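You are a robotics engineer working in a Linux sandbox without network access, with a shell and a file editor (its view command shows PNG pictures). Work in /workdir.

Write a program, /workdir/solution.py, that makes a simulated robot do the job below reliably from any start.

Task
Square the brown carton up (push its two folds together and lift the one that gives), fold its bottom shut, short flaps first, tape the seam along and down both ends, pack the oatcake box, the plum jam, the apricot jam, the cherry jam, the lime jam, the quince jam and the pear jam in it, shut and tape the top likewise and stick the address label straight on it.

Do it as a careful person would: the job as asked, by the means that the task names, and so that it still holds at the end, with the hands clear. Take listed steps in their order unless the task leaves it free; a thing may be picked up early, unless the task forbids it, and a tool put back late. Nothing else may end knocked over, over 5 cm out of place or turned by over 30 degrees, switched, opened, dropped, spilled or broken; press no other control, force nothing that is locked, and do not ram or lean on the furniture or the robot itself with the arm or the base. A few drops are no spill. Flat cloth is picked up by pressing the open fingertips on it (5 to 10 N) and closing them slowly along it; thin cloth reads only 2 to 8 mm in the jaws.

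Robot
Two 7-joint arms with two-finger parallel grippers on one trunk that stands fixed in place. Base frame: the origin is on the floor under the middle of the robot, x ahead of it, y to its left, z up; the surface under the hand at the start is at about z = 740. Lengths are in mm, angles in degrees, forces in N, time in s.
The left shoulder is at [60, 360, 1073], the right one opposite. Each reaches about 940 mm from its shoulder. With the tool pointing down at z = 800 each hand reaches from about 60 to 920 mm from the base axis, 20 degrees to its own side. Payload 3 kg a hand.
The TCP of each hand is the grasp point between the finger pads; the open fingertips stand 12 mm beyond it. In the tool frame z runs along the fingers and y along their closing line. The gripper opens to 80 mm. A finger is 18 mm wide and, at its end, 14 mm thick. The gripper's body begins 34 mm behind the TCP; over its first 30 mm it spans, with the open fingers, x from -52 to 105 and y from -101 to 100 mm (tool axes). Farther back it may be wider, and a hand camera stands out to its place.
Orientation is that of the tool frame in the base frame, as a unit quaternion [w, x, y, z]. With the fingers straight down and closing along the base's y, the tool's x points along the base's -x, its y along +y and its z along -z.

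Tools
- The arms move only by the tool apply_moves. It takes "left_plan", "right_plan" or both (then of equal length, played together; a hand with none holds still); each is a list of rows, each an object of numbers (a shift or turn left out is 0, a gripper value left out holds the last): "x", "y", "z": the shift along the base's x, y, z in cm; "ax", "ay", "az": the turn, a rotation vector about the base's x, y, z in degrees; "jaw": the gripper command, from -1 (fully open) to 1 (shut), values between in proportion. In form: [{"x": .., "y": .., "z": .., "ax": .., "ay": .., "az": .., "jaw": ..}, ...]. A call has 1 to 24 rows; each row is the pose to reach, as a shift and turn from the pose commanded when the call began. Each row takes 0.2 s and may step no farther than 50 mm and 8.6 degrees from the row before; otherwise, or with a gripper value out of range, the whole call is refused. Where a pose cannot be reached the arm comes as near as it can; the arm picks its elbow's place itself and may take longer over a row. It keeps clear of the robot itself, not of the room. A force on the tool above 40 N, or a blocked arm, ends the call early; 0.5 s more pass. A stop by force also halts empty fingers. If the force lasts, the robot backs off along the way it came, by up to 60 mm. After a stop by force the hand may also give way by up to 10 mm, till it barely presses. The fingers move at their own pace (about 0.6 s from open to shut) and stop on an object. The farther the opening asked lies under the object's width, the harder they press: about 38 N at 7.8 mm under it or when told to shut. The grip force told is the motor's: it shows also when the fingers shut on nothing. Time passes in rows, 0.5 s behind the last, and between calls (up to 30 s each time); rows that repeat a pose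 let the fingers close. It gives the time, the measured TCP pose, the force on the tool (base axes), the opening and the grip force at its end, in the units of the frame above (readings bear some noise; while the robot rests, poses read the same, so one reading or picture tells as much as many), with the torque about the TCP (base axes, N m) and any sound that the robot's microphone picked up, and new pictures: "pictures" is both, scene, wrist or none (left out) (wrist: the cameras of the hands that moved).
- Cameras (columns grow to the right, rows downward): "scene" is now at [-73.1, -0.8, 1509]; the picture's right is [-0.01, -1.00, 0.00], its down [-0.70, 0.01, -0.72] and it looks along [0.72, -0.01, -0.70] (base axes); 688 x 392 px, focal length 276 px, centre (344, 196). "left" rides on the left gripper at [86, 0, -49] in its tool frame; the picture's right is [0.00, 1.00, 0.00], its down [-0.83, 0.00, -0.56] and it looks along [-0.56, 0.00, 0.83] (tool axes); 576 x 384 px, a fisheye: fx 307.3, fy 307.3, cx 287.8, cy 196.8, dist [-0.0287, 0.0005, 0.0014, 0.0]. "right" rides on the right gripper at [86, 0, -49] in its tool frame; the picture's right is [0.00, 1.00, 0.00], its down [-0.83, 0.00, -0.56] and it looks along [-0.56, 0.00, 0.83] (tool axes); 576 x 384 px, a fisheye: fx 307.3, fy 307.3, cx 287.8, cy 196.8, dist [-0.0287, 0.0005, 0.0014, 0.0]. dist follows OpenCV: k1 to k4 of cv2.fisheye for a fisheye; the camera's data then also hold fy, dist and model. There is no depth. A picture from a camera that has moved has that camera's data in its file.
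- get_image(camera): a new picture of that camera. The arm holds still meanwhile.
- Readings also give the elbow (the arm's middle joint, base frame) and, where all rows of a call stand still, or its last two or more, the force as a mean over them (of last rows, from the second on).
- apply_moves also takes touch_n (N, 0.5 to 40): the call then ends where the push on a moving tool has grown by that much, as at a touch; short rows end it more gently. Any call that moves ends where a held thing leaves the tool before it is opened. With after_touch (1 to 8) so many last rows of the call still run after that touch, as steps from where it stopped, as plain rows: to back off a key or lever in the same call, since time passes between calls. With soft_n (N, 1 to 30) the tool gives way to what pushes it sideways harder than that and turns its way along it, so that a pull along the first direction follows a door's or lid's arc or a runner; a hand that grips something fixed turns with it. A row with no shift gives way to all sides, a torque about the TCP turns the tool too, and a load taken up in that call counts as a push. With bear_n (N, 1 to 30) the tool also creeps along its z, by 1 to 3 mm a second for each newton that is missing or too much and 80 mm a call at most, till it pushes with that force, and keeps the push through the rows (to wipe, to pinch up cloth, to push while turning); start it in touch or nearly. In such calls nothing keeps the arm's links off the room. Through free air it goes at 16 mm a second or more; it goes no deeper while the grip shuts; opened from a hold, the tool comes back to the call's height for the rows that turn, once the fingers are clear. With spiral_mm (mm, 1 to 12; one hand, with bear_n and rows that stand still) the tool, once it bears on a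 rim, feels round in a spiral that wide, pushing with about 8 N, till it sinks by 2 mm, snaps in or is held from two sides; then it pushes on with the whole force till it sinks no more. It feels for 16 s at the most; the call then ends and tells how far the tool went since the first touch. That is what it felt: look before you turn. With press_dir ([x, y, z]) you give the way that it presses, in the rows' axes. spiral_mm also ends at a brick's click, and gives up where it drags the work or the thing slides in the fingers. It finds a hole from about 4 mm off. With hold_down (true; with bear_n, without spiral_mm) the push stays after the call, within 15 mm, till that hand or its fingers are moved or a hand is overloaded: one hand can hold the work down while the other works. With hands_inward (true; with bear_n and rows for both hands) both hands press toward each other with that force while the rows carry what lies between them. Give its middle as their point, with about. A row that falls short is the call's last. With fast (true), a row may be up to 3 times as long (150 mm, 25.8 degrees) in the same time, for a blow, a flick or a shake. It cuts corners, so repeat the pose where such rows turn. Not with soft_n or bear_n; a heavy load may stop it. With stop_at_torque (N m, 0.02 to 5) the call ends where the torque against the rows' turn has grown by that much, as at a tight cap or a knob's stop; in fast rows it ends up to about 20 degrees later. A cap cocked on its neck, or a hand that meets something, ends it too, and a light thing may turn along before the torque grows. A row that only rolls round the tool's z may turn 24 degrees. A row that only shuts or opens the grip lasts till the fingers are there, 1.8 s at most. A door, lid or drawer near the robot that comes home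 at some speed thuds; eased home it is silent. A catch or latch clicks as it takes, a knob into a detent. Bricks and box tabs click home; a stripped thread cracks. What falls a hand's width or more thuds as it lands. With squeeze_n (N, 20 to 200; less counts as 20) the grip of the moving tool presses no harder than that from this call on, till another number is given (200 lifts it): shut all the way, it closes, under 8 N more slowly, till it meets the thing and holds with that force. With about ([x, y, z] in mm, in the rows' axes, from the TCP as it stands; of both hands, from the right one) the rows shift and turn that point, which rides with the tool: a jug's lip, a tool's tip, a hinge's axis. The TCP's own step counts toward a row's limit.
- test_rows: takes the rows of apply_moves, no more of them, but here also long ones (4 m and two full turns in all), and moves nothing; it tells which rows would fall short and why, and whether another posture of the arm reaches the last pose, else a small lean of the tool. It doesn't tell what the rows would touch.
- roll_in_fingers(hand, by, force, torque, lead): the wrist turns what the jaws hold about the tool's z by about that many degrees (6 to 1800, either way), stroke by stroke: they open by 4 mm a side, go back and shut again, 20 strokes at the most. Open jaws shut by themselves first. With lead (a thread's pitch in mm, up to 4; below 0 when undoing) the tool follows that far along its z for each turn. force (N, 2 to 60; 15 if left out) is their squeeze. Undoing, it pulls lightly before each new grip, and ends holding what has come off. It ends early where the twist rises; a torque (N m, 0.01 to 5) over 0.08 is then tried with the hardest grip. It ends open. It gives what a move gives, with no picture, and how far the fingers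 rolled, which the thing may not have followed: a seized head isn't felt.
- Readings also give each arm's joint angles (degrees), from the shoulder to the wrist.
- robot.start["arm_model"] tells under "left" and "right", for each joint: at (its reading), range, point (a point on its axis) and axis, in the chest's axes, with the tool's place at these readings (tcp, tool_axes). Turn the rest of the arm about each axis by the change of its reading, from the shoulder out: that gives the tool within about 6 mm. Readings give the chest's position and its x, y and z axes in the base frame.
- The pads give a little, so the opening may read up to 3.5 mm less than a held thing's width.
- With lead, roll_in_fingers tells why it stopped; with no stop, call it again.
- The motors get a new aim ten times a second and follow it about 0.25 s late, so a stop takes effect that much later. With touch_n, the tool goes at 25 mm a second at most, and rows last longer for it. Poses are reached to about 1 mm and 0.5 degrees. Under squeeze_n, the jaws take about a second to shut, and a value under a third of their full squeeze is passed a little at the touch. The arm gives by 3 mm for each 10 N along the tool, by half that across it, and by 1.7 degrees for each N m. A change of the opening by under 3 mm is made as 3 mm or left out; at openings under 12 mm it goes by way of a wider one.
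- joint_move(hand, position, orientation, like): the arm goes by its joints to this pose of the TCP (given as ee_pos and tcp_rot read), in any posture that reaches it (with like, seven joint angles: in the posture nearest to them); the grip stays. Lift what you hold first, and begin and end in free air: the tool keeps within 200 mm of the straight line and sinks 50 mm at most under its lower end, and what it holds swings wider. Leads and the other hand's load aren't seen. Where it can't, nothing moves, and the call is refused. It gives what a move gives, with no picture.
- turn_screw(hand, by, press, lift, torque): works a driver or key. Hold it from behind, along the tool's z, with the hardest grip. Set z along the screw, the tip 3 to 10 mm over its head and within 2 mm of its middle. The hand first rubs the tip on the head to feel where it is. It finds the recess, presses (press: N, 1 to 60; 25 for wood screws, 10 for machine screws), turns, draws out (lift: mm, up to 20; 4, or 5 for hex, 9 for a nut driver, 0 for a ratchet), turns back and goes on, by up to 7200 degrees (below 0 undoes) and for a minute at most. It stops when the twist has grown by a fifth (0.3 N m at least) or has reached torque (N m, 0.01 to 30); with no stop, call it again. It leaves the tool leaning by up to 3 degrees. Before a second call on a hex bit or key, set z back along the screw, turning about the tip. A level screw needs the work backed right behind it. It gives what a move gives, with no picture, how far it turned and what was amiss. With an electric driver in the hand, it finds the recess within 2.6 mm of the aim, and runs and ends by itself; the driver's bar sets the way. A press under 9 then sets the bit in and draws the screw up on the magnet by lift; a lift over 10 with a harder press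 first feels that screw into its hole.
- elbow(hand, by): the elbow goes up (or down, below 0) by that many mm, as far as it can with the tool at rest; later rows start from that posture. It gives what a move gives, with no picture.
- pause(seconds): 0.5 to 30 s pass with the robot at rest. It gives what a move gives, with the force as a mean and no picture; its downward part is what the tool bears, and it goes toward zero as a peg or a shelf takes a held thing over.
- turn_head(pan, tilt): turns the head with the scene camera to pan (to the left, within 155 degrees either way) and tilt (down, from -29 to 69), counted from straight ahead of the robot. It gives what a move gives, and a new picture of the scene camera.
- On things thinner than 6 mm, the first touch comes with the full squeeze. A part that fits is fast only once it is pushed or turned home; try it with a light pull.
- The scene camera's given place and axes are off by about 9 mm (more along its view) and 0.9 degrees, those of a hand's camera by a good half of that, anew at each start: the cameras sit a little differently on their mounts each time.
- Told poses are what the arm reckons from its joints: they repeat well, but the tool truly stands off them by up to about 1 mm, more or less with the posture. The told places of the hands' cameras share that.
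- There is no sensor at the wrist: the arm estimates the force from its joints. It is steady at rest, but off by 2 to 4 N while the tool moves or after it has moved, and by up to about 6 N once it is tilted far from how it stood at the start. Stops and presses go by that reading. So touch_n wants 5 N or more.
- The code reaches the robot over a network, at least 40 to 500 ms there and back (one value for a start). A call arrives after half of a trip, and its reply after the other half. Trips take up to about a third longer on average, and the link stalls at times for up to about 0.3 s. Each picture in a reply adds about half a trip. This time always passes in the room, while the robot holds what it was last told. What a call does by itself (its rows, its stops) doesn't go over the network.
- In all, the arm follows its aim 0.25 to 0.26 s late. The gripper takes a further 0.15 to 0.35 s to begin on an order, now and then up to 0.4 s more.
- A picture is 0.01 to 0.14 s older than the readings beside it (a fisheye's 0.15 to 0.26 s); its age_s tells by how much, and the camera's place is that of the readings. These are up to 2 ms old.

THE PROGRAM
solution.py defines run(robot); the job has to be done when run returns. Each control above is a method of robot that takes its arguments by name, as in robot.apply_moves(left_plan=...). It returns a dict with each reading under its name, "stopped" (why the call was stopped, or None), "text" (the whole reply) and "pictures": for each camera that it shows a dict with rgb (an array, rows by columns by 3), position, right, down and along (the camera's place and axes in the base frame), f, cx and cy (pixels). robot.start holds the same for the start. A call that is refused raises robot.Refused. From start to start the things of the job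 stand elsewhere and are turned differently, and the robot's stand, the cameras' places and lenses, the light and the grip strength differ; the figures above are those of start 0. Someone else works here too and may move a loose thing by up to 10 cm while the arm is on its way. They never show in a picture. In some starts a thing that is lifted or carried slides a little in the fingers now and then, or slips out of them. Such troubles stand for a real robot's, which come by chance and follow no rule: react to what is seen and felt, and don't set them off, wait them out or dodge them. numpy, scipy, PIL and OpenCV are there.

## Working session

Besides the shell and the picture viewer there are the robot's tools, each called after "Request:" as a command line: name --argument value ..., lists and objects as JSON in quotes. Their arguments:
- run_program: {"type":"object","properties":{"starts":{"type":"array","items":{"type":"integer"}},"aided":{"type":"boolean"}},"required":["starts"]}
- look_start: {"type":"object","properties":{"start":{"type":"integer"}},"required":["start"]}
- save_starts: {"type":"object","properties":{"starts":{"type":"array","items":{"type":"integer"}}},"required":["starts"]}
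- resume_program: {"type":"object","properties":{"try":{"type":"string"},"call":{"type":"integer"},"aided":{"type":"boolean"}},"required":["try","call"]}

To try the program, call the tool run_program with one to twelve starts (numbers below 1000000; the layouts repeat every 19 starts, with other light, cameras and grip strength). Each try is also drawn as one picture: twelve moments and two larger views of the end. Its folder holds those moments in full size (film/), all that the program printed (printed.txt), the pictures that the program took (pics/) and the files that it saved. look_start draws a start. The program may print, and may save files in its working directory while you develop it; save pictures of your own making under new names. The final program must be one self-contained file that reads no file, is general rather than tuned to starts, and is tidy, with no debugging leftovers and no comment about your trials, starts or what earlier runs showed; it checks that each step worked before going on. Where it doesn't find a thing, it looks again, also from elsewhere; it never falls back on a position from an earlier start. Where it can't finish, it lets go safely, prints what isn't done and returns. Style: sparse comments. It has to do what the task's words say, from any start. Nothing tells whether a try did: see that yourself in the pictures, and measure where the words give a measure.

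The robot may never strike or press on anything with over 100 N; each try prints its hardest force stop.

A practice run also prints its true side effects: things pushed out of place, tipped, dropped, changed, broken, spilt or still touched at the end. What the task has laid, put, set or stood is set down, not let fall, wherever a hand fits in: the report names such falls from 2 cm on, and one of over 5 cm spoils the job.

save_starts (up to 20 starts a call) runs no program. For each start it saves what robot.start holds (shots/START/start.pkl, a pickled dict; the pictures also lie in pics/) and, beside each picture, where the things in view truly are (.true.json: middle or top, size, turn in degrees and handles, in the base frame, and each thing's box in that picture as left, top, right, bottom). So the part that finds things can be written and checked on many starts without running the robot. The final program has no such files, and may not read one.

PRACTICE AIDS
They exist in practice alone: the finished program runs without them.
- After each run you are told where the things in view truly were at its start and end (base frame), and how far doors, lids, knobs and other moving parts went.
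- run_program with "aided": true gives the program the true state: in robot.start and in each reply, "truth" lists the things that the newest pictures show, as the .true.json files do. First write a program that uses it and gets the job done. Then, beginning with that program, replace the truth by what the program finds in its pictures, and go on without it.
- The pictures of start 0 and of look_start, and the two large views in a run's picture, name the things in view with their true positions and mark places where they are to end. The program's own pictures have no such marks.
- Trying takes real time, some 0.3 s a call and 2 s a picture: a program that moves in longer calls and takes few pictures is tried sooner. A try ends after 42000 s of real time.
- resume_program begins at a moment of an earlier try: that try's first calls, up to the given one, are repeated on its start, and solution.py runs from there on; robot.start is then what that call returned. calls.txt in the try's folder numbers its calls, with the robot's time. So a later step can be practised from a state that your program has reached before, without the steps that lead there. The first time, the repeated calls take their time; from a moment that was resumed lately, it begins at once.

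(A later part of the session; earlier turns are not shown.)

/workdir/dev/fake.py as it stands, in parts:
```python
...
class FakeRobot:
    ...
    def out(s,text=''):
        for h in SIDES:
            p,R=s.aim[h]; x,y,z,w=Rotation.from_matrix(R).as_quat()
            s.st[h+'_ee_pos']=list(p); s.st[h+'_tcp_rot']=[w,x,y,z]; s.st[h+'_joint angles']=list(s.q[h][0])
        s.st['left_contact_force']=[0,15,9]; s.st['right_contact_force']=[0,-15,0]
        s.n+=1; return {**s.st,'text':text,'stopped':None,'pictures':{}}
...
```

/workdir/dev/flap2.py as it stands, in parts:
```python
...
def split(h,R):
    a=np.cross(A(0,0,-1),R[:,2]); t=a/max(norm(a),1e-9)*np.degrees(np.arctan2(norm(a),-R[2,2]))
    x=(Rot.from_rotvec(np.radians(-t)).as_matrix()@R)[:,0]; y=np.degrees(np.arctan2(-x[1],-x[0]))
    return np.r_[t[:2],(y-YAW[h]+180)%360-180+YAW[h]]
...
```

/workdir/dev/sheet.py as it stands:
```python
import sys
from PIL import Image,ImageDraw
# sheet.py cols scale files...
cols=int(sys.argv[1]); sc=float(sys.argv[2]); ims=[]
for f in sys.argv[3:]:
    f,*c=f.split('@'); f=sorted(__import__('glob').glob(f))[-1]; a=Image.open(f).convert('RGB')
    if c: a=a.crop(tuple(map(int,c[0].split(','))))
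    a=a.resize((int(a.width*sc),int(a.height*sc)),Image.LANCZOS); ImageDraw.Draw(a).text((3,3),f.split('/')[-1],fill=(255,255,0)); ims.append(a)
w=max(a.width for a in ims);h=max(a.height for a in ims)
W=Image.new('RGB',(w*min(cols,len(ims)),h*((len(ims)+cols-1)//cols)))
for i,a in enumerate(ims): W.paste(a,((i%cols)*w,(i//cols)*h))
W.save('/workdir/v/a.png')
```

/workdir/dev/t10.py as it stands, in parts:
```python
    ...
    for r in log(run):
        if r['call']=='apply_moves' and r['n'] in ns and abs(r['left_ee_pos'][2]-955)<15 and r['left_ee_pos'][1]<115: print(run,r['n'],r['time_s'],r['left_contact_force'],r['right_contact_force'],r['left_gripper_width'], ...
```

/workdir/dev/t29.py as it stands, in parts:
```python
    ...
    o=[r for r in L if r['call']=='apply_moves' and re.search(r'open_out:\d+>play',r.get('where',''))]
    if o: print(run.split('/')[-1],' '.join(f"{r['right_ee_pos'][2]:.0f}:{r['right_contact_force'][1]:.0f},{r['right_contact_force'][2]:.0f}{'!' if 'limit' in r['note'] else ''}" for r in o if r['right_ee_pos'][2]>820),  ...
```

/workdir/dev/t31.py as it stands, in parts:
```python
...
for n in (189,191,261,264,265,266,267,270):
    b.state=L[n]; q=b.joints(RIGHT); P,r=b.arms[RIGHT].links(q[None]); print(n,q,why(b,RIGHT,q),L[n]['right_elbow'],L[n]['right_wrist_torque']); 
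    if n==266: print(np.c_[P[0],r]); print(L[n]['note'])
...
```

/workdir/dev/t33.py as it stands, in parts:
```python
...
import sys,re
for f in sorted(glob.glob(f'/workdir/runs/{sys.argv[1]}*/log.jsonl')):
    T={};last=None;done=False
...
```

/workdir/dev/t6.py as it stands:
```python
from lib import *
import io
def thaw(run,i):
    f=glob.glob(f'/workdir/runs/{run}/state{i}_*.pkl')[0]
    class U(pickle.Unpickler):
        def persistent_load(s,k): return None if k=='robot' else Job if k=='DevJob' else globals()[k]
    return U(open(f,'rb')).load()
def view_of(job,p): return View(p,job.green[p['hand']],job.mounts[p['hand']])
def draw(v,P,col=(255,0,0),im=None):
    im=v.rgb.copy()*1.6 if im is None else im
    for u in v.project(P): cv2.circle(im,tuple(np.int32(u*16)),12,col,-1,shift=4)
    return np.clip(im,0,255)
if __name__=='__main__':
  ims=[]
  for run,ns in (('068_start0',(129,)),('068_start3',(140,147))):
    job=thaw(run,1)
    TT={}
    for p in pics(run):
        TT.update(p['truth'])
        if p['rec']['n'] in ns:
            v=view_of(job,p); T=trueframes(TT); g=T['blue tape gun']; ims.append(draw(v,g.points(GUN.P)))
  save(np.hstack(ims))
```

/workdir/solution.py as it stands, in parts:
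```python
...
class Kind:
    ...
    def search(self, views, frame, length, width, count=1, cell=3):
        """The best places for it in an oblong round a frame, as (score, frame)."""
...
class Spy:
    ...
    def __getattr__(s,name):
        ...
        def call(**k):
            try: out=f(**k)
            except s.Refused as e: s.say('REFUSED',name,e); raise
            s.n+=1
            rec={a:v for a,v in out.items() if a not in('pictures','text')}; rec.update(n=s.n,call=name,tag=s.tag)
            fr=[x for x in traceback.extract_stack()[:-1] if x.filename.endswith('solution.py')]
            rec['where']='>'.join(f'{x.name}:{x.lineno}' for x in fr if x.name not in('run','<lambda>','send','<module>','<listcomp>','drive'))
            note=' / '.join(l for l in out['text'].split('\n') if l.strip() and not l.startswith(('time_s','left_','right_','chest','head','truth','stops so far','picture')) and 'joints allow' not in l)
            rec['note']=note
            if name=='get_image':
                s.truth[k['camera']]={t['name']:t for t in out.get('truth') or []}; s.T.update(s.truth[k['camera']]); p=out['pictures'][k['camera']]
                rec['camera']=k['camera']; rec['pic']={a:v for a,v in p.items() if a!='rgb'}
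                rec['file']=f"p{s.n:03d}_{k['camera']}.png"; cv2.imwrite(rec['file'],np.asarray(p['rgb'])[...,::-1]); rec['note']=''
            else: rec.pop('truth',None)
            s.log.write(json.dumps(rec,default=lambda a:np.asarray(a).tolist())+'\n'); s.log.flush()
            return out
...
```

View /workdir/v/a.png

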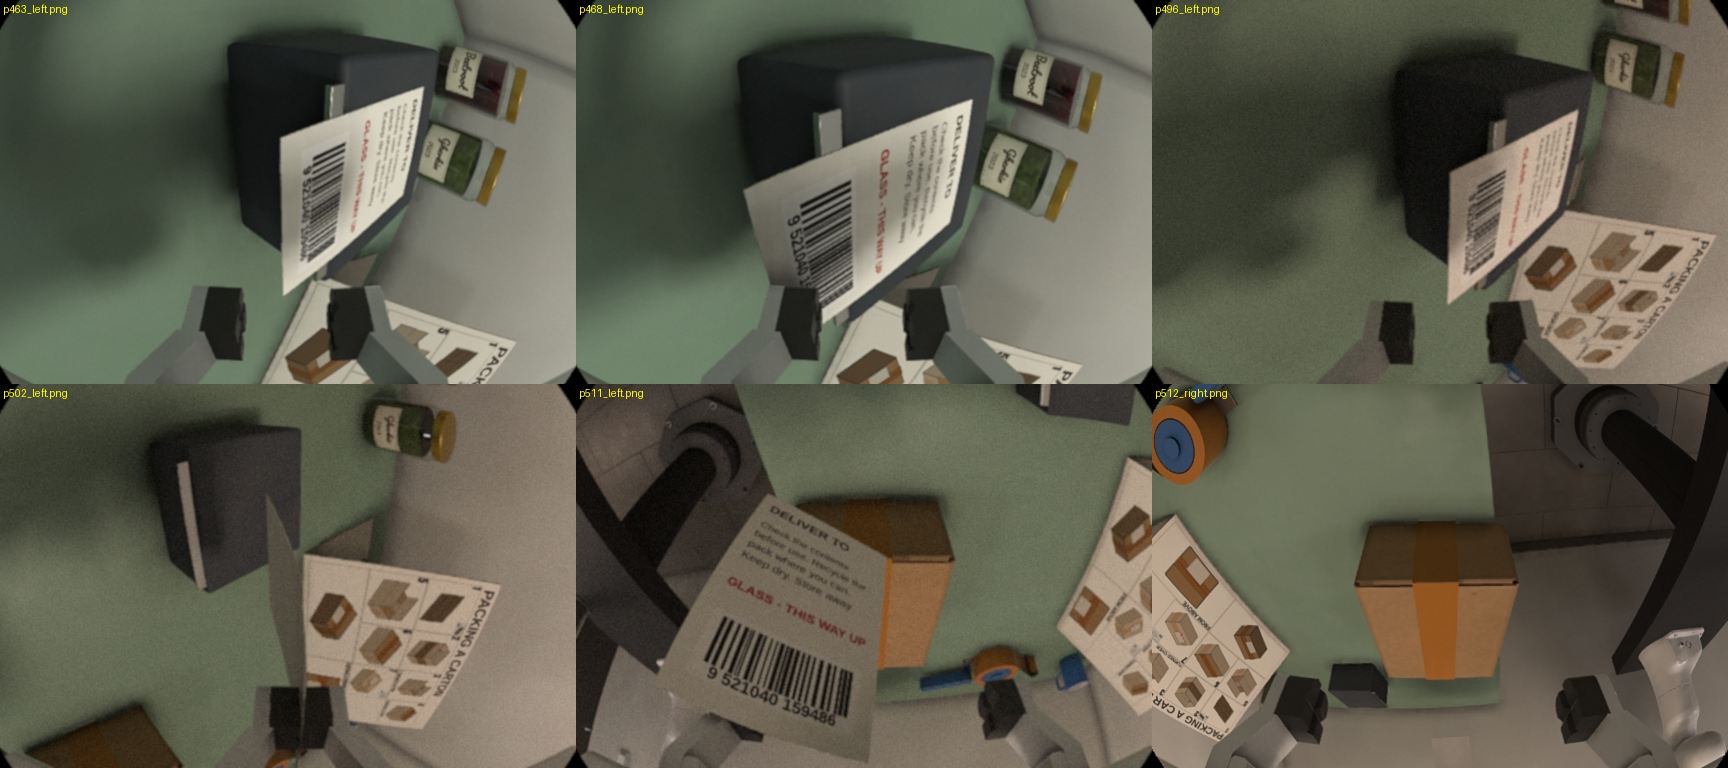

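```bash
cd /workdir/dev; python3 - <<'E'
import json,glob
ims=[]
for f in sorted(glob.glob('/workdir/runs/0[89][0-9]_start*/log.jsonl')):
    R=[r for r in map(json.loads,open(f)) if 'label' in r.get('tag','')]
    if not R: continue
    A=[r for r in R if r['call']=='apply_moves' and 'stick_label' in r['where'] and 'travel' not in r['where'] and 'peel' not in r['where']][:5]
    P=[r for r in R if r['call']=='get_image' and 'peel_label' in r['where']]
    T=[r['text'] for r in R if r['call']=='say' and 'label True' in r['text']]
    if A: print(f[14:25],P[-1]['file'],T[-1][-18:],[(round(r['left_ee_pos'][2]),[round(x) for x in r['left_contact_force']]) for r in A[:4]], round(A[0]['left_gripper_width'],1))
E
python3 sheet.py 6 .55 ../runs/090_start63/p502*.png ../runs/090_start58/p465*.png ../runs/090_start59/p472*.png ../runs/090_start60/p470*.png ../runs/090_start66/p467*.png ../runs/090_start48/p461*.png
```

```text
081_start18 p481_left.png r [ 1.3 -1.4  0. ] [(954, [0, 0, 3]), (873, [-4, -4, 18]), (874, [0, -1, 2]), (867, [-1, -8, 8])] 0.2
081_start6/ p462_left.png r [ 0.6 -2.1 -0. ] [(955, [0, -1, 2]), (872, [-1, -2, 16]), (873, [2, -1, 2]), (867, [2, -4, 4])] 0.2
082_start16 p499_left.png r [ 1.3 -2.4 -0. ] [(955, [2, 0, -1]), (869, [2, 2, 7]), (870, [3, -1, 0]), (868, [1, -4, 5])] 0.4
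082_start20 p476_left.png r [ 0.  -2.5 -0.2] [(955, [1, -2, -2]), (871, [1, 2, 12]), (871, [0, -1, -1]), (868, [0, -6, 4])] 0.3
082_start22 p476_left.png r [ 0.4 -1.1  0.4] [(955, [-2, 2, 1]), (868, [0, 2, 7]), (869, [-1, 0, 1]), (868, [-1, -3, 6])] 0.4
082_start26 p495_left.png r [ 0.6 -1.1 -0.1] [(955, [-1, 2, 0]), (867, [-2, 6, 4]), (868, [-1, 0, 1]), (867, [0, -4, 3])] 0.3
082_start27 p509_left.png r [-0.6 -1.4 -0.1] [(955, [-2, -2, 1]), (869, [0, 0, 6]), (869, [-1, -2, -2]), (867, [0, -3, 2])] 0.4
082_start32 p489_left.png r [ 0.1 -3.7  0. ] [(955, [-1, 0, 2]), (868, [1, 0, 7]), (868, [-1, -1, 0]), (867, [-2, -6, 6])] 0.5
082_start9/ p472_left.png r [ 0.3 -0.7  0.1] [(956, [-1, 2, 1]), (869, [0, 1, 5]), (869, [-1, 1, 0]), (868, [-1, -3, 3])] 0.4
084_start21 p499_left.png r [ 0.6  0.8 -0.3] [(955, [1, -4, 2]), (869, [1, -2, 10]), (869, [2, -2, -1]), (867, [-1, -6, 6])] 0.3
084_start23 p473_left.png r [ 0.9 -2.2  0.2] [(956, [2, 0, 1]), (869, [2, 2, 9]), (869, [2, 0, 2]), (868, [2, -3, 3])] 0.2
084_start29 p467_left.png r [ 0.2 -0.8  0.1] [(954, [2, -2, 2]), (870, [2, -2, 12]), (870, [1, -2, 2]), (868, [0, -6, 5])] 0.3
084_start33 p477_left.png r [-0.2 -1.  -0.3] [(955, [-2, -3, 2]), (868, [-2, -1, 9]), (868, [-3, 0, 2]), (867, [-4, -4, 6])] 0.4
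084_start36 p533_left.png r [ 1.6 -1.2  0.3] [(954, [-5, 4, 0]), (870, [-3, 7, 8]), (870, [-2, 4, -1]), (867, [-3, 0, 4])] 0.5
089_start46 p531_left.png r [-0.4 -0.8  0.1] [(956, [0, 0, -2]), (870, [-1, 2, 7]), (870, [0, 0, -1]), (868, [-1, -4, 2])] 0.5
089_start49 p596_left.png r [ 0.5 -1.5  0.2] [(956, [-2, -2, -2]), (868, [0, 1, 2]), (868, [-2, -2, -3]), (867, [0, -6, 1])] 0.6
090_start48 p461_left.png r [-0.2 -0.5  0. ] [(955, [-2, -2, 1]), (874, [-1, -2, 21]), (874, [-1, -2, -2]), (868, [-1, -7, 4])] 0.3
090_start58 p465_left.png r [-0.7 -2.3 -0.2] [(954, [0, 0, 2]), (870, [-1, -5, 14]), (870, [-1, 1, 2]), (867, [-1, -6, 5])] 0.4
090_start59 p472_left.png r [ 3.2 -2.6 -0.1] [(955, [2, 1, 1]), (868, [3, 3, 6]), (868, [2, -1, 2]), (868, [3, -4, 4])] 0.5
090_start60 p470_left.png r [-0.1 -0.1  0.3] [(956, [1, 2, 3]), (868, [1, 2, 9]), (868, [1, 2, 1]), (867, [1, -2, 6])] 0.4
090_start63 p502_left.png r [ 2.  -1.7 -0.2] [(955, [1, -1, 0]), (877, [-4, -11, 23]), (870, [4, 5, 10]), (868, [0, -7, 6])] 0.5
090_start66 p467_left.png r [ 1.7 -0.1  0.1] [(955, [2, -2, 1]), (868, [2, 0, 8]), (868, [3, -3, 2]), (868, [3, -5, 5])] 0.6
```

View /workdir/v/a.png

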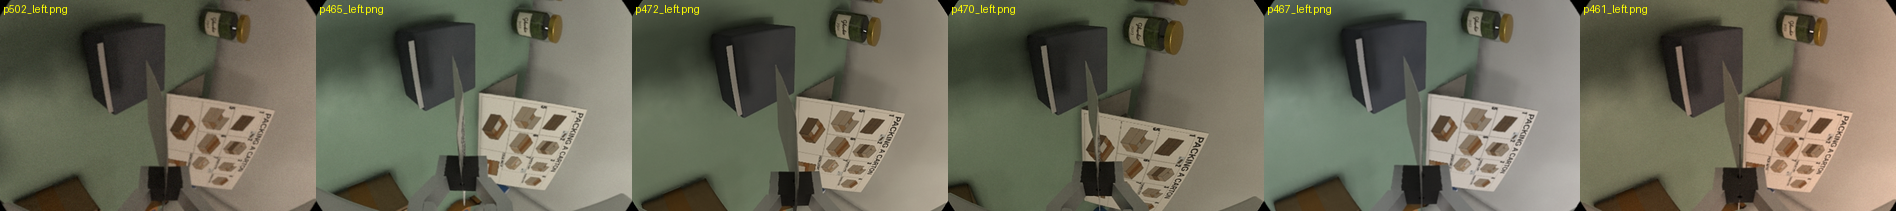

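```bash
cd /workdir/dev; python3 lg.py 090_start50 'CARTON' | tail -4 | cut -c1-200; python3 lg.py 090_start50 'run_tape:17|heard' | grep -v "travel\|get_ready" | cut -c1-170 | tail -52; sed -n 60,120p ../src/p5_carton.py
```

```text
160 CARTON bottom 2 guess (617.2, -25.1, -10.3) [85, 85, 33, 33] got (615.1, -23.9, -11.9) [84, 84, 31, 32] 0.79 true (615.5, -24.5, -11.6) [85, 85, 31, 31] [89.9]
169 CARTON bottom 2 guess (615.1, -23.9, -11.9) [87, 87, 44, 44] got (616.5, -26.6, -11.2) [84, 84, 42, 44] 0.81 true (617.0, -25.5, -11.4) [87, 87, 43, 44] [89.9]
221 CARTON bottom 2 guess (616.5, -26.6, -11.2) [90, 90, 90, 90] got (617.2, -26.3, -11.6) [70, 90, 90, 90] 0.75 true (618.0, -25.5, -11.4) [90, 90, 90, 90] [89.9]
271 CARTON bottom 2 guess (617.2, -26.3, -11.6) [90, 90, 90, 90] got (616.9, -26.5, -11.4) [70, 96, 90, 90] 0.73 true (617.0, -26.5, -11.4) [90, 90, 90, 90] [89.9]
    def score(self, panels):
        labels = self.labels(panels)
        return self.cover[labels > 0].sum() + sum(b[np.diff(labels, axis=axis) > 0].sum() for axis, b in enumerate(self.borders))

    def match(self, panels):
        """From -1 to 1: how brown the panels are, less how brown the band round them is."""
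        inside = np.uint8(self.labels(panels) > 0)
        band = cv2.dilate(inside, np.ones((17, 17))) - inside
        return (self.cover[inside > 0].sum() / (inside.sum() + 1) - self.cover[band > 0].sum() / (band.sum() + 1)) / 2


def fit_carton(views, frame, shape, angles, choices=()):
    """The carton's frame and the angles of its shape, each out of some choices, and how well that matches."""
    def panels(x):
        return frame.moved(*x[:3]).points(shape(x[3:]))

    def best(options):
        return max(options, key=lambda x: sum(scorer.score(panels(x)) for scorer in scorers))

    def climb(x, steps):
        for _ in range(12):
            before = x
            for step in steps:
                x = best([x, x + step, x - step])
            if x is before:
                break
        return x

    x = vec(0, 0, 0, *angles)
    steps = np.diag(vec(1, 1, .4, *[1.5] * len(angles)))[:None if len(choices) else 3]
    for size in 12, 4, 1.5:
        scorers = [Likeness(view, panels(x).reshape(-1, 3), 3, 70, 1, True) for view in views]
        for i in range(3, len(steps)):
            x = best([x] + [np.r_[x[:i], a, x[i + 1:]] for a in choices])
        x = climb(x, size * steps)
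    scorers = [Likeness(view, panels(x).reshape(-1, 3), 1.5, 18, 4, False) for view in views]
    for size in 1.2, .4:
        x = climb(x, size * steps[:3])
    return frame.moved(*x[:3]), list(x[3:]), min(scorer.match(panels(x)) for scorer in scorers)


def lies_flat_at(views, frame):
    """Whether there is card under all four corners."""
    return all(sample(view.field('brown'), view.project(frame.points(np.array([[(x, y, TABLE + 6) for x in (-122, 122)]])))).min() > .5
               for view, y in zip(views, (192, -192)))


def tape_gaps(views, frame, top):
    """How many of some spots along the seam and down both ends are no more orange than the card beside them."""
    gaps = 0
    for view, side in zip(views, (1, -1)):
        spots = [(side * y, top) for y in (10, 40, 70, 100)] + [(side * (SHORT + 2), top - z) for z in (20, 32)]
        P = frame.points(np.array([[(x, y, z) for x in (-10, 0, 10, -50, -42, 42, 50)] for y, z in spots]))
        blueness = sample(view.colours[..., 1], view.project(P))
        gaps += int((np.median(blueness[:, 3:], 1) - np.median(blueness[:, :3], 1) < .1).sum())
    return gaps
```

```bash
cd /workdir/dev; python3 lg.py 090_start50 186 271 | grep "run_tape\|heard" | grep -v "travel\|get_ready" | cut -c1-150; python3 sheet.py 2 1.2 '../runs/090_start50/p22[01]*.png' '../runs/090_start50/p27[01]*.png'; sed -n 1,30p t18.py
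```

```text
189 apply tape:1677>run_tape:1704>play:236 l[629 39 998]F[0 0 0]w80 r[568 -273 1164]F[2 -4 -3]w22 
190 apply tape:1677>run_tape:1705>play:236 l[631 40 944]F[1 -1 11]w40 r[568 -273 1164]F[2 -4 -3]w22 
191 apply tape:1677>run_tape:1707>play:236 l[631 40 944]F[2 0 10]w40 r[558 -318 1004]F[2 -3 -2]w22 
192 apply tape:1677>run_tape:1709>play:236 l[631 40 944]F[1 -1 11]w40 r[565 -285 1004]F[2 -8 -3]w23 
193 apply tape:1677>run_tape:1710>play:236 l[631 40 944]F[1 -1 11]w40 r[571 -254 1088]F[2 -6 -3]w22 
194 apply tape:1677>run_tape:1710>play:236 l[631 40 944]F[1 -1 10]w40 r[585 -188 1121]F[2 -4 4]w22 heard: rip
197 apply tape:1677>run_tape:1713>play:236 l[631 40 944]F[1 -1 10]w40 r[601 -104 1120]F[2 -5 5]w22 heard: rip, rip
198 apply tape:1677>run_tape:1714>play:236 l[629 39 952]F[3 -1 -1]w41 r[601 -104 1120]F[2 -5 5]w22 
199 apply tape:1677>run_tape:1715>play:236 l[652 385 1229]F[0 -1 -1]w80 r[602 -103 1120]F[2 -5 5]w22 
200 apply tape:1677>run_tape:1716>play:236 l[651 384 1229]F[3 -2 -1]w80 r[627 28 1127]F[2 -4 10]w22 heard: rip, rip
201 apply tape:1677>run_tape:1716>play:236 l[651 384 1229]F[2 -2 1]w80 r[653 157 1110]F[2 -4 3]w22 heard: rip, rip
202 apply tape:1677>run_tape:1716>play:236 l[652 384 1228]F[2 -1 0]w80 r[669 241 1044]F[2 -3 1]w22 
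203 apply tape:1677>run_tape:1717>play:236 l[606 -80 1141]F[1 -2 2]w80 r[669 240 1043]F[2 -2 0]w22 
204 apply tape:1677>run_tape:1718>play:236 l[606 -79 961]F[1 0 0]w80 r[669 240 1044]F[3 -3 0]w22 
205 apply tape:1677>run_tape:1719>play:236 l[607 -80 941]F[1 0 9]w80 r[669 240 1044]F[3 -3 0]w22 
206 apply tape:1677>run_tape:1720>play:236 l[607 -80 941]F[1 -1 9]w80 r[671 254 1015]F[3 0 -2]w23 
207 apply tape:1677>run_tape:1721>play:236 l[607 -80 941]F[2 -1 9]w80 r[671 251 974]F[3 0 -2]w24 
208 apply tape:1677>run_tape:1722>play:236 l[608 -80 941]F[1 -2 8]w80 r[670 245 1023]F[2 -4 -2]w24 
209 apply tape:1677>run_tape:1723>play:236 l[591 24 1218]F[1 -2 -1]w80 r[670 245 1023]F[2 -3 -3]w24 
210 apply tape:1677>run_tape:1725>play:236 l[658 413 1248]F[1 -2 -1]w80 r[670 245 1023]F[3 -4 -2]w24 
211 apply run_tape:1726>handle:1406>play:236 l[658 414 1248]F[2 0 0]w80 r[594 -142 1234]F[2 -3 -4]w22 heard: snap
241 apply tape:1677>run_tape:1704>play:236 l[631 40 998]F[1 0 0]w80 r[566 -272 1164]F[1 -3 -3]w22 
242 apply tape:1677>run_tape:1705>play:236 l[631 40 944]F[1 0 8]w40 r[566 -272 1164]F[2 -3 -3]w22 
243 apply tape:1677>run_tape:1707>play:236 l[631 40 944]F[0 0 8]w40 r[556 -318 1004]F[2 -3 -2]w22 
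244 apply tape:1677>run_tape:1709>play:236 l[631 40 944]F[0 0 7]w40 r[564 -285 1004]F[2 -8 -3]w23 
245 apply tape:1677>run_tape:1710>play:236 l[631 40 944]F[0 0 8]w40 r[570 -254 1088]F[1 -6 -3]w22 
246 apply tape:1677>run_tape:1710>play:236 l[631 40 944]F[1 0 7]w40 r[584 -188 1121]F[2 -6 6]w22 heard: rip
247 apply tape:1677>run_tape:1713>play:236 l[631 40 944]F[0 0 7]w40 r[602 -103 1120]F[1 -5 5]w22 heard: rip, rip
248 apply tape:1677>run_tape:1714>play:236 l[631 40 951]F[0 -1 0]w40 r[602 -103 1120]F[1 -5 5]w22 
249 apply tape:1677>run_tape:1715>play:236 l[655 384 1229]F[1 -1 0]w80 r[602 -103 1120]F[2 -4 6]w22 
250 apply tape:1677>run_tape:1716>play:236 l[656 384 1229]F[0 -1 -2]w80 r[629 27 1127]F[2 -5 7]w22 heard: rip, rip
251 apply tape:1677>run_tape:1716>play:236 l[656 384 1229]F[0 -2 0]w80 r[655 158 1110]F[1 -4 2]w22 heard: rip, rip
252 apply tape:1677>run_tape:1716>play:236 l[656 384 1229]F[0 0 0]w80 r[672 241 1043]F[2 -3 2]w22 
253 apply tape:1677>run_tape:1717>play:236 l[606 -79 1141]F[-1 -1 1]w80 r[672 241 1043]F[3 -2 2]w22 
254 apply tape:1677>run_tape:1718>play:236 l[606 -78 960]F[0 0 0]w80 r[672 240 1044]F[3 -3 0]w22 
255 apply tape:1677>run_tape:1719>play:236 l[607 -79 942]F[1 0 9]w80 r[672 240 1044]F[2 -3 0]w22 
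256 apply tape:1677>run_tape:1720>play:236 l[606 -79 942]F[0 -1 9]w80 r[674 254 1015]F[3 0 -2]w23 heard: rip
257 apply tape:1677>run_tape:1721>play:236 l[606 -79 942]F[0 -1 9]w80 r[674 252 975]F[2 -1 -3]w23 
258 apply tape:1677>run_tape:1722>play:236 l[607 -79 941]F[1 -2 8]w80 r[673 246 1023]F[2 -3 -2]w24 
259 apply tape:1677>run_tape:1723>play:236 l[592 25 1219]F[1 -1 0]w80 r[673 245 1023]F[2 -4 -2]w24 
260 apply tape:1677>run_tape:1725>play:236 l[661 415 1248]F[1 0 1]w80 r[673 246 1023]F[2 -3 -3]w24 
261 apply run_tape:1726>handle:1406>play:236 l[662 415 1248]F[2 -1 -1]w80 r[593 -143 1234]F[3 -4 -3]w22 heard: snap
from t6 import *
import sys,re
for run in sorted(glob.glob(f'/workdir/runs/{sys.argv[1]}*')):
    run=run.split('/')[-1]; st=sorted(glob.glob(f'/workdir/runs/{run}/state*.pkl')); job=thaw(run,int(st[0].split('state')[1].split('_')[0]))
    PP={p['rec']['n']:p for p in pics(run)}
    for l in open(f'/workdir/runs/{run}/log.jsonl'):
        r=json.loads(l); t=r.get('text','')
        if r['call']=='say' and t.startswith('CARTON') and '[90, 90, 90, 90] got' in t and r['tag'].startswith('taping'):
            f=Frame(*eval(re.search(r'got (\(.*?\))',t)[1])); top=(HIGH_RIM if 'bottom' in t else RIM)+LID; o=[]
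            for n,side in ((r['n']-1,1),(r['n'],-1)):
                v=view_of(job,PP[n]); zs=np.arange(2,104,2)
                P=f.points(np.array([[(x,side*124,top-z) for x in (-10,0,10,-50,-42,42,50)] for z in zs])); b=sample(v.colours[...,1],v.project(P))
                d=np.median(b[:,3:],1)-np.median(b[:,:3],1); o.append(''.join('#' if x>.1 else '.' for x in d)+' %.2f'%np.median(d[d>.1]))
            print(run,r['n'],t.split()[1][:3],*o)
```

View /workdir/v/a.png

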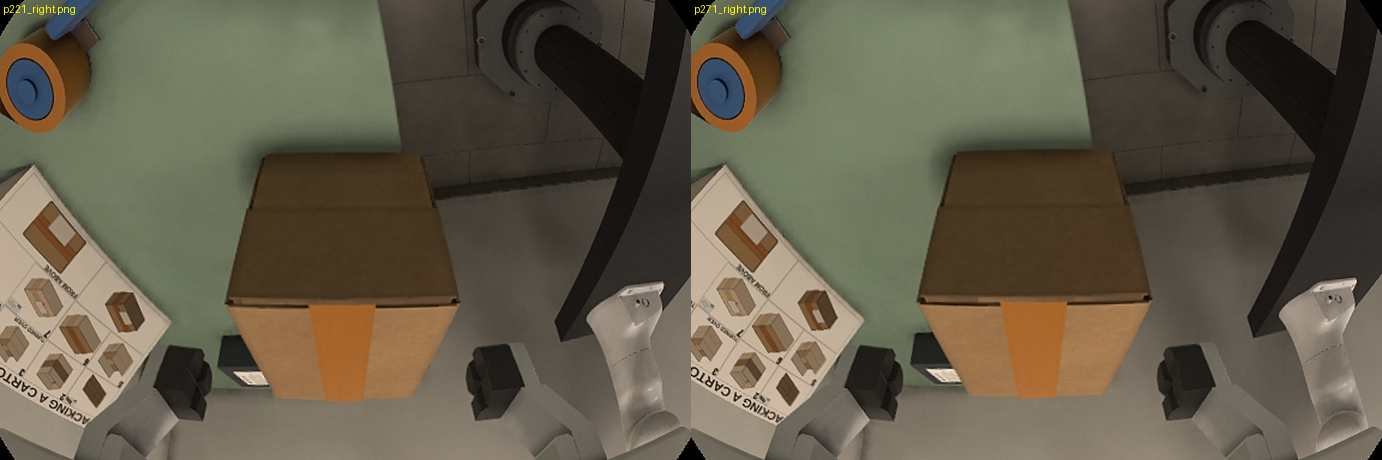

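```bash
cd /workdir/dev; cat > t49.py <<'E'
import json,glob,sys,re,numpy as np
for f in sorted(glob.glob(f'/workdir/runs/{sys.argv[1]}*/log.jsonl')):
    src=open(f.replace('log.jsonl','solution.py')).read().split('\n'); legs={}
    def flush():
        if 'end' in legs:
            t=np.array(legs['down'][-1]['right_contact_force']); F=lambda k,i=-1:np.array(legs[k][i]['right_contact_force'])-t; W=lambda k:legs[k][-1]['right_gripper_width']
            print(f[14:25],legs['down'][0]['tag'][11:14],'grip %.0f'%legs['down'][0]['right_finger_force'],'z %.0f'%legs['down'][-1]['right_ee_pos'][2],'meet %.1f up %.1f | top %.1f %.1f %.1f %.1f | corner %.1f end %.1f | w %.1f %.1f %.1f'%(-F('meet')[1],-F('up',0)[1],F('up')[2],F('first')[2],F('second',0)[2],F('second')[2],F('corner')[1],F('end')[1],W('meet'),W('corner'),W('cut')),'torque',np.round(np.array(legs['meet'][-1]['right_wrist_torque'])-legs['down'][-1]['right_wrist_torque'],2),[k for k in legs if any('snap' in r['note'] for r in legs[k])])
        legs.clear()
    for r in map(json.loads,open(f)):
        m=re.search(r'run_tape:(\d+)>play',r.get('where',''))
        if m:
            k=re.search(r'play\((\w+)',src[int(m[1])-1])[1]
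            if k=='near': flush()
            legs.setdefault(k,[]).append(r)
    flush()
E
python3 t49.py 090; python3 t49.py 084; python3 t18.py 090
```

```text
090_start48 bot grip 40 z 1004 meet 6.9 up 3.3 | top 5.1 6.5 13.2 2.8 | corner 6.1 end 9.3 | w 22.1 22.1 22.1 torque [-0.79  0.15  0.06] []
090_start48 top grip 41 z 954 meet 6.6 up 2.0 | top 6.0 8.0 12.3 3.5 | corner 7.1 end 6.7 | w 22.1 22.1 22.1 torque [-0.96 -0.03  0.22] ['up', 'end']
090_start50 bot grip 20 z 1004 meet 5.5 up 3.3 | top 6.5 6.9 12.0 3.2 | corner 3.3 end 3.0 | w 22.7 23.0 23.8 torque [-0.57 -0.08  0.19] []
090_start50 bot grip 20 z 1004 meet 4.9 up 2.3 | top 7.7 7.3 9.5 3.8 | corner 3.9 end 2.8 | w 22.6 22.7 23.7 torque [-0.55 -0.07 -0.01] []
090_start58 bot grip 32 z 1004 meet 6.7 up 1.9 | top 1.4 7.8 12.7 3.6 | corner 4.7 end 5.0 | w 22.0 22.1 22.1 torque [-0.65 -0.07  0.15] []
090_start58 top grip 32 z 921 meet 6.5 up 3.3 | top 1.4 7.8 11.6 2.7 | corner 6.2 end 6.3 | w 22.1 22.1 22.1 torque [-0.68  0.08  0.04] ['up', 'end']
090_start59 bot grip 40 z 1004 meet 10.5 up 4.3 | top 5.7 8.5 11.3 4.7 | corner 5.0 end 4.8 | w 22.1 22.1 22.3 torque [-0.83  0.23  0.24] ['cut']
090_start59 top grip 40 z 954 meet 8.9 up 0.2 | top 6.0 5.2 10.5 2.1 | corner 6.7 end 6.8 | w 22.1 22.1 22.1 torque [-1.18 -0.04  0.61] ['up', 'end', 'cut']
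090_start60 bot grip 45 z 1004 meet 7.6 up 2.5 | top 1.0 6.3 12.6 5.9 | corner 4.7 end 3.8 | w 22.0 22.0 22.0 torque [-0.79  0.12 -0.03] ['cut']
090_start60 top grip 45 z 920 meet 7.5 up 3.3 | top 6.1 9.2 12.3 5.5 | corner 7.5 end 8.5 | w 22.0 22.0 22.0 torque [-1.01 -0.1  -0.06] ['up', 'end']
090_start63 bot grip 33 z 1004 meet 8.3 up 3.8 | top 6.7 8.9 15.9 5.3 | corner 6.3 end 3.7 | w 22.1 22.1 22.6 torque [-0.7   0.12  0.51] []
090_start63 top grip 33 z 920 meet 6.0 up 3.1 | top 7.4 8.6 13.8 6.2 | corner 7.0 end 6.8 | w 22.1 22.4 22.9 torque [-0.69  0.08 -0.1 ] ['up', 'end']
090_start64 bot grip 30 z 1004 meet 5.4 up 2.2 | top 4.2 9.3 12.8 2.7 | corner 6.0 end 5.3 | w 22.3 22.3 22.8 torque [-0.62  0.08 -0.15] []
090_start64 top grip 29 z 920 meet 6.7 up 1.8 | top 8.4 9.0 10.2 3.6 | corner 6.1 end 5.4 | w 22.3 22.3 23.0 torque [-0.6   0.12  0.07] ['up', 'end']
090_start66 bot grip 36 z 1004 meet 8.4 up 4.1 | top 6.3 7.2 11.6 4.8 | corner 7.2 end 5.6 | w 22.1 22.1 22.4 torque [-0.74  0.08  0.35] []
090_start66 top grip 36 z 920 meet 8.9 up 4.2 | top 6.6 9.5 11.9 3.2 | corner 8.5 end 8.0 | w 22.1 22.1 22.4 torque [-1.02  0.37  0.2 ] ['up', 'end']
084_start19 bot grip 25 z 1002 meet 5.9 up 1.1 | top 9.5 9.4 15.7 5.0 | corner 5.8 end 4.2 | w 22.0 22.8 23.4 torque [-0.6   0.14  0.34] []
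084_start21 bot grip 39 z 1004 meet 6.5 up 2.9 | top 9.3 7.1 14.3 5.9 | corner 7.9 end 7.9 | w 22.0 22.0 22.0 torque [-0.88  0.21 -0.02] []
084_start21 top grip 39 z 954 meet 5.0 up 1.2 | top 4.9 5.9 9.4 1.5 | corner 7.5 end 6.4 | w 22.0 22.4 22.0 torque [-0.9  -0.13 -0.02] ['up', 'end']
084_start23 bot grip 45 z 1004 meet 8.5 up 3.1 | top 6.1 8.3 11.4 4.6 | corner 7.6 end 7.4 | w 22.1 22.1 22.1 torque [-0.9  -0.18  0.23] ['cut']
084_start23 top grip 45 z 921 meet 4.6 up 2.0 | top 2.0 5.5 9.6 0.5 | corner 8.9 end 9.5 | w 22.1 22.1 22.1 torque [-0.75 -0.31 -0.25] ['up', 'end', 'cut']
084_start29 bot grip 30 z 1003 meet 7.0 up 3.3 | top 11.7 13.0 14.3 6.5 | corner 5.3 end 4.3 | w 22.2 22.3 22.3 torque [-0.7   0.13  0.12] []
084_start29 top grip 30 z 955 meet 6.5 up 1.4 | top 8.4 7.1 14.2 4.8 | corner 5.0 end 4.7 | w 22.2 22.3 22.3 torque [-0.8   0.4   0.15] ['up', 'end']
084_start33 bot grip 34 z 1004 meet 7.4 up 1.7 | top 4.9 7.5 11.2 3.5 | corner 6.5 end 6.1 | w 22.2 22.2 22.6 torque [-0.76  0.16  0.17] []
084_start33 top grip 34 z 955 meet 1.7 up -0.8 | top 6.9 8.6 12.2 3.5 | corner 8.0 end 7.4 | w 21.8 22.2 22.6 torque [-0.58  0.3  -0.41] ['up', 'end']
084_start36 bot grip 25 z 1003 meet 3.1 up 0.6 | top 3.0 5.3 11.9 2.5 | corner 5.7 end 3.1 | w 22.1 22.8 23.5 torque [-0.38  0.   -0.29] []
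084_start36 bot grip 25 z 1004 meet 3.5 up 0.4 | top 5.3 8.1 10.9 0.9 | corner 5.0 end 3.4 | w 22.1 22.8 23.5 torque [-0.66 -0.23 -0.12] []
084_start36 top grip 25 z 920 meet 8.0 up 3.0 | top 5.8 4.8 10.5 2.5 | corner 4.2 end 1.6 | w 22.3 22.6 23.3 torque [-0.62 -0.14  0.41] ['up', 'end']
090_start48 204 bot ##############################..................... 0.55 ##############################..................... 0.51
090_start48 451 top ################################################### 0.40 ################################################### 0.38
090_start50 221 bot ................................................... nan ................................................... nan
090_start50 271 bot ###################................................ 0.54 ................................................... nan
090_start58 203 bot ##############################..................... 0.50 #############################...................... 0.52
090_start58 455 top ################################################### 0.37 ################################################### 0.39
090_start59 212 bot #############################...................... 0.56 ##############################..................... 0.49
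090_start59 462 top ################################################### 0.40 ################################################### 0.42
090_start60 208 bot ##############################..................... 0.58 ##############################..................... 0.56
090_start60 460 top ################################################### 0.40 ################################################### 0.41
090_start63 204 bot #############################...................... 0.60 ##############################..................... 0.51
090_start63 490 top ################################################### 0.43 ################################################### 0.41
090_start64 212 bot ##############################..................... 0.52 #############################...................... 0.55
090_start64 459 top ################################################### 0.36 ################################################### 0.41
090_start66 191 bot #############################...................... 0.49 #############################...................... 0.45
090_start66 457 top ################################################### 0.35 ##################################################. 0.36
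numpy/_core/fromnumeric.py:3860: RuntimeWarning: Mean of empty slice.
  return _methods._mean(a, axis=axis, dtype=dtype,
numpy/_core/_methods.py:144: RuntimeWarning: invalid value encountered in divide
  ret = ret.dtype.type(ret / rcount)
```

```bash
cd /workdir/src; wc -l p*.py; ls; ls /workdir | head -50
```

```text
  299 p1_core.py
  312 p2_view.py
  180 p3_pilot.py
  218 p4_moves.py
  117 p5_carton.py
  730 p6_job.py
 1856 total
dbg.py
go.sh
mk.sh
p1_core.py
p2_view.py
p3_pilot.py
p4_moves.py
p5_carton.py
p6_job.py
x_card.py
x_lay.py
x_survey.py
x_tuck.py
x_up.py
__pycache__
dev
pics
runs
shots
solution.py
src
src_075
start0
v
```

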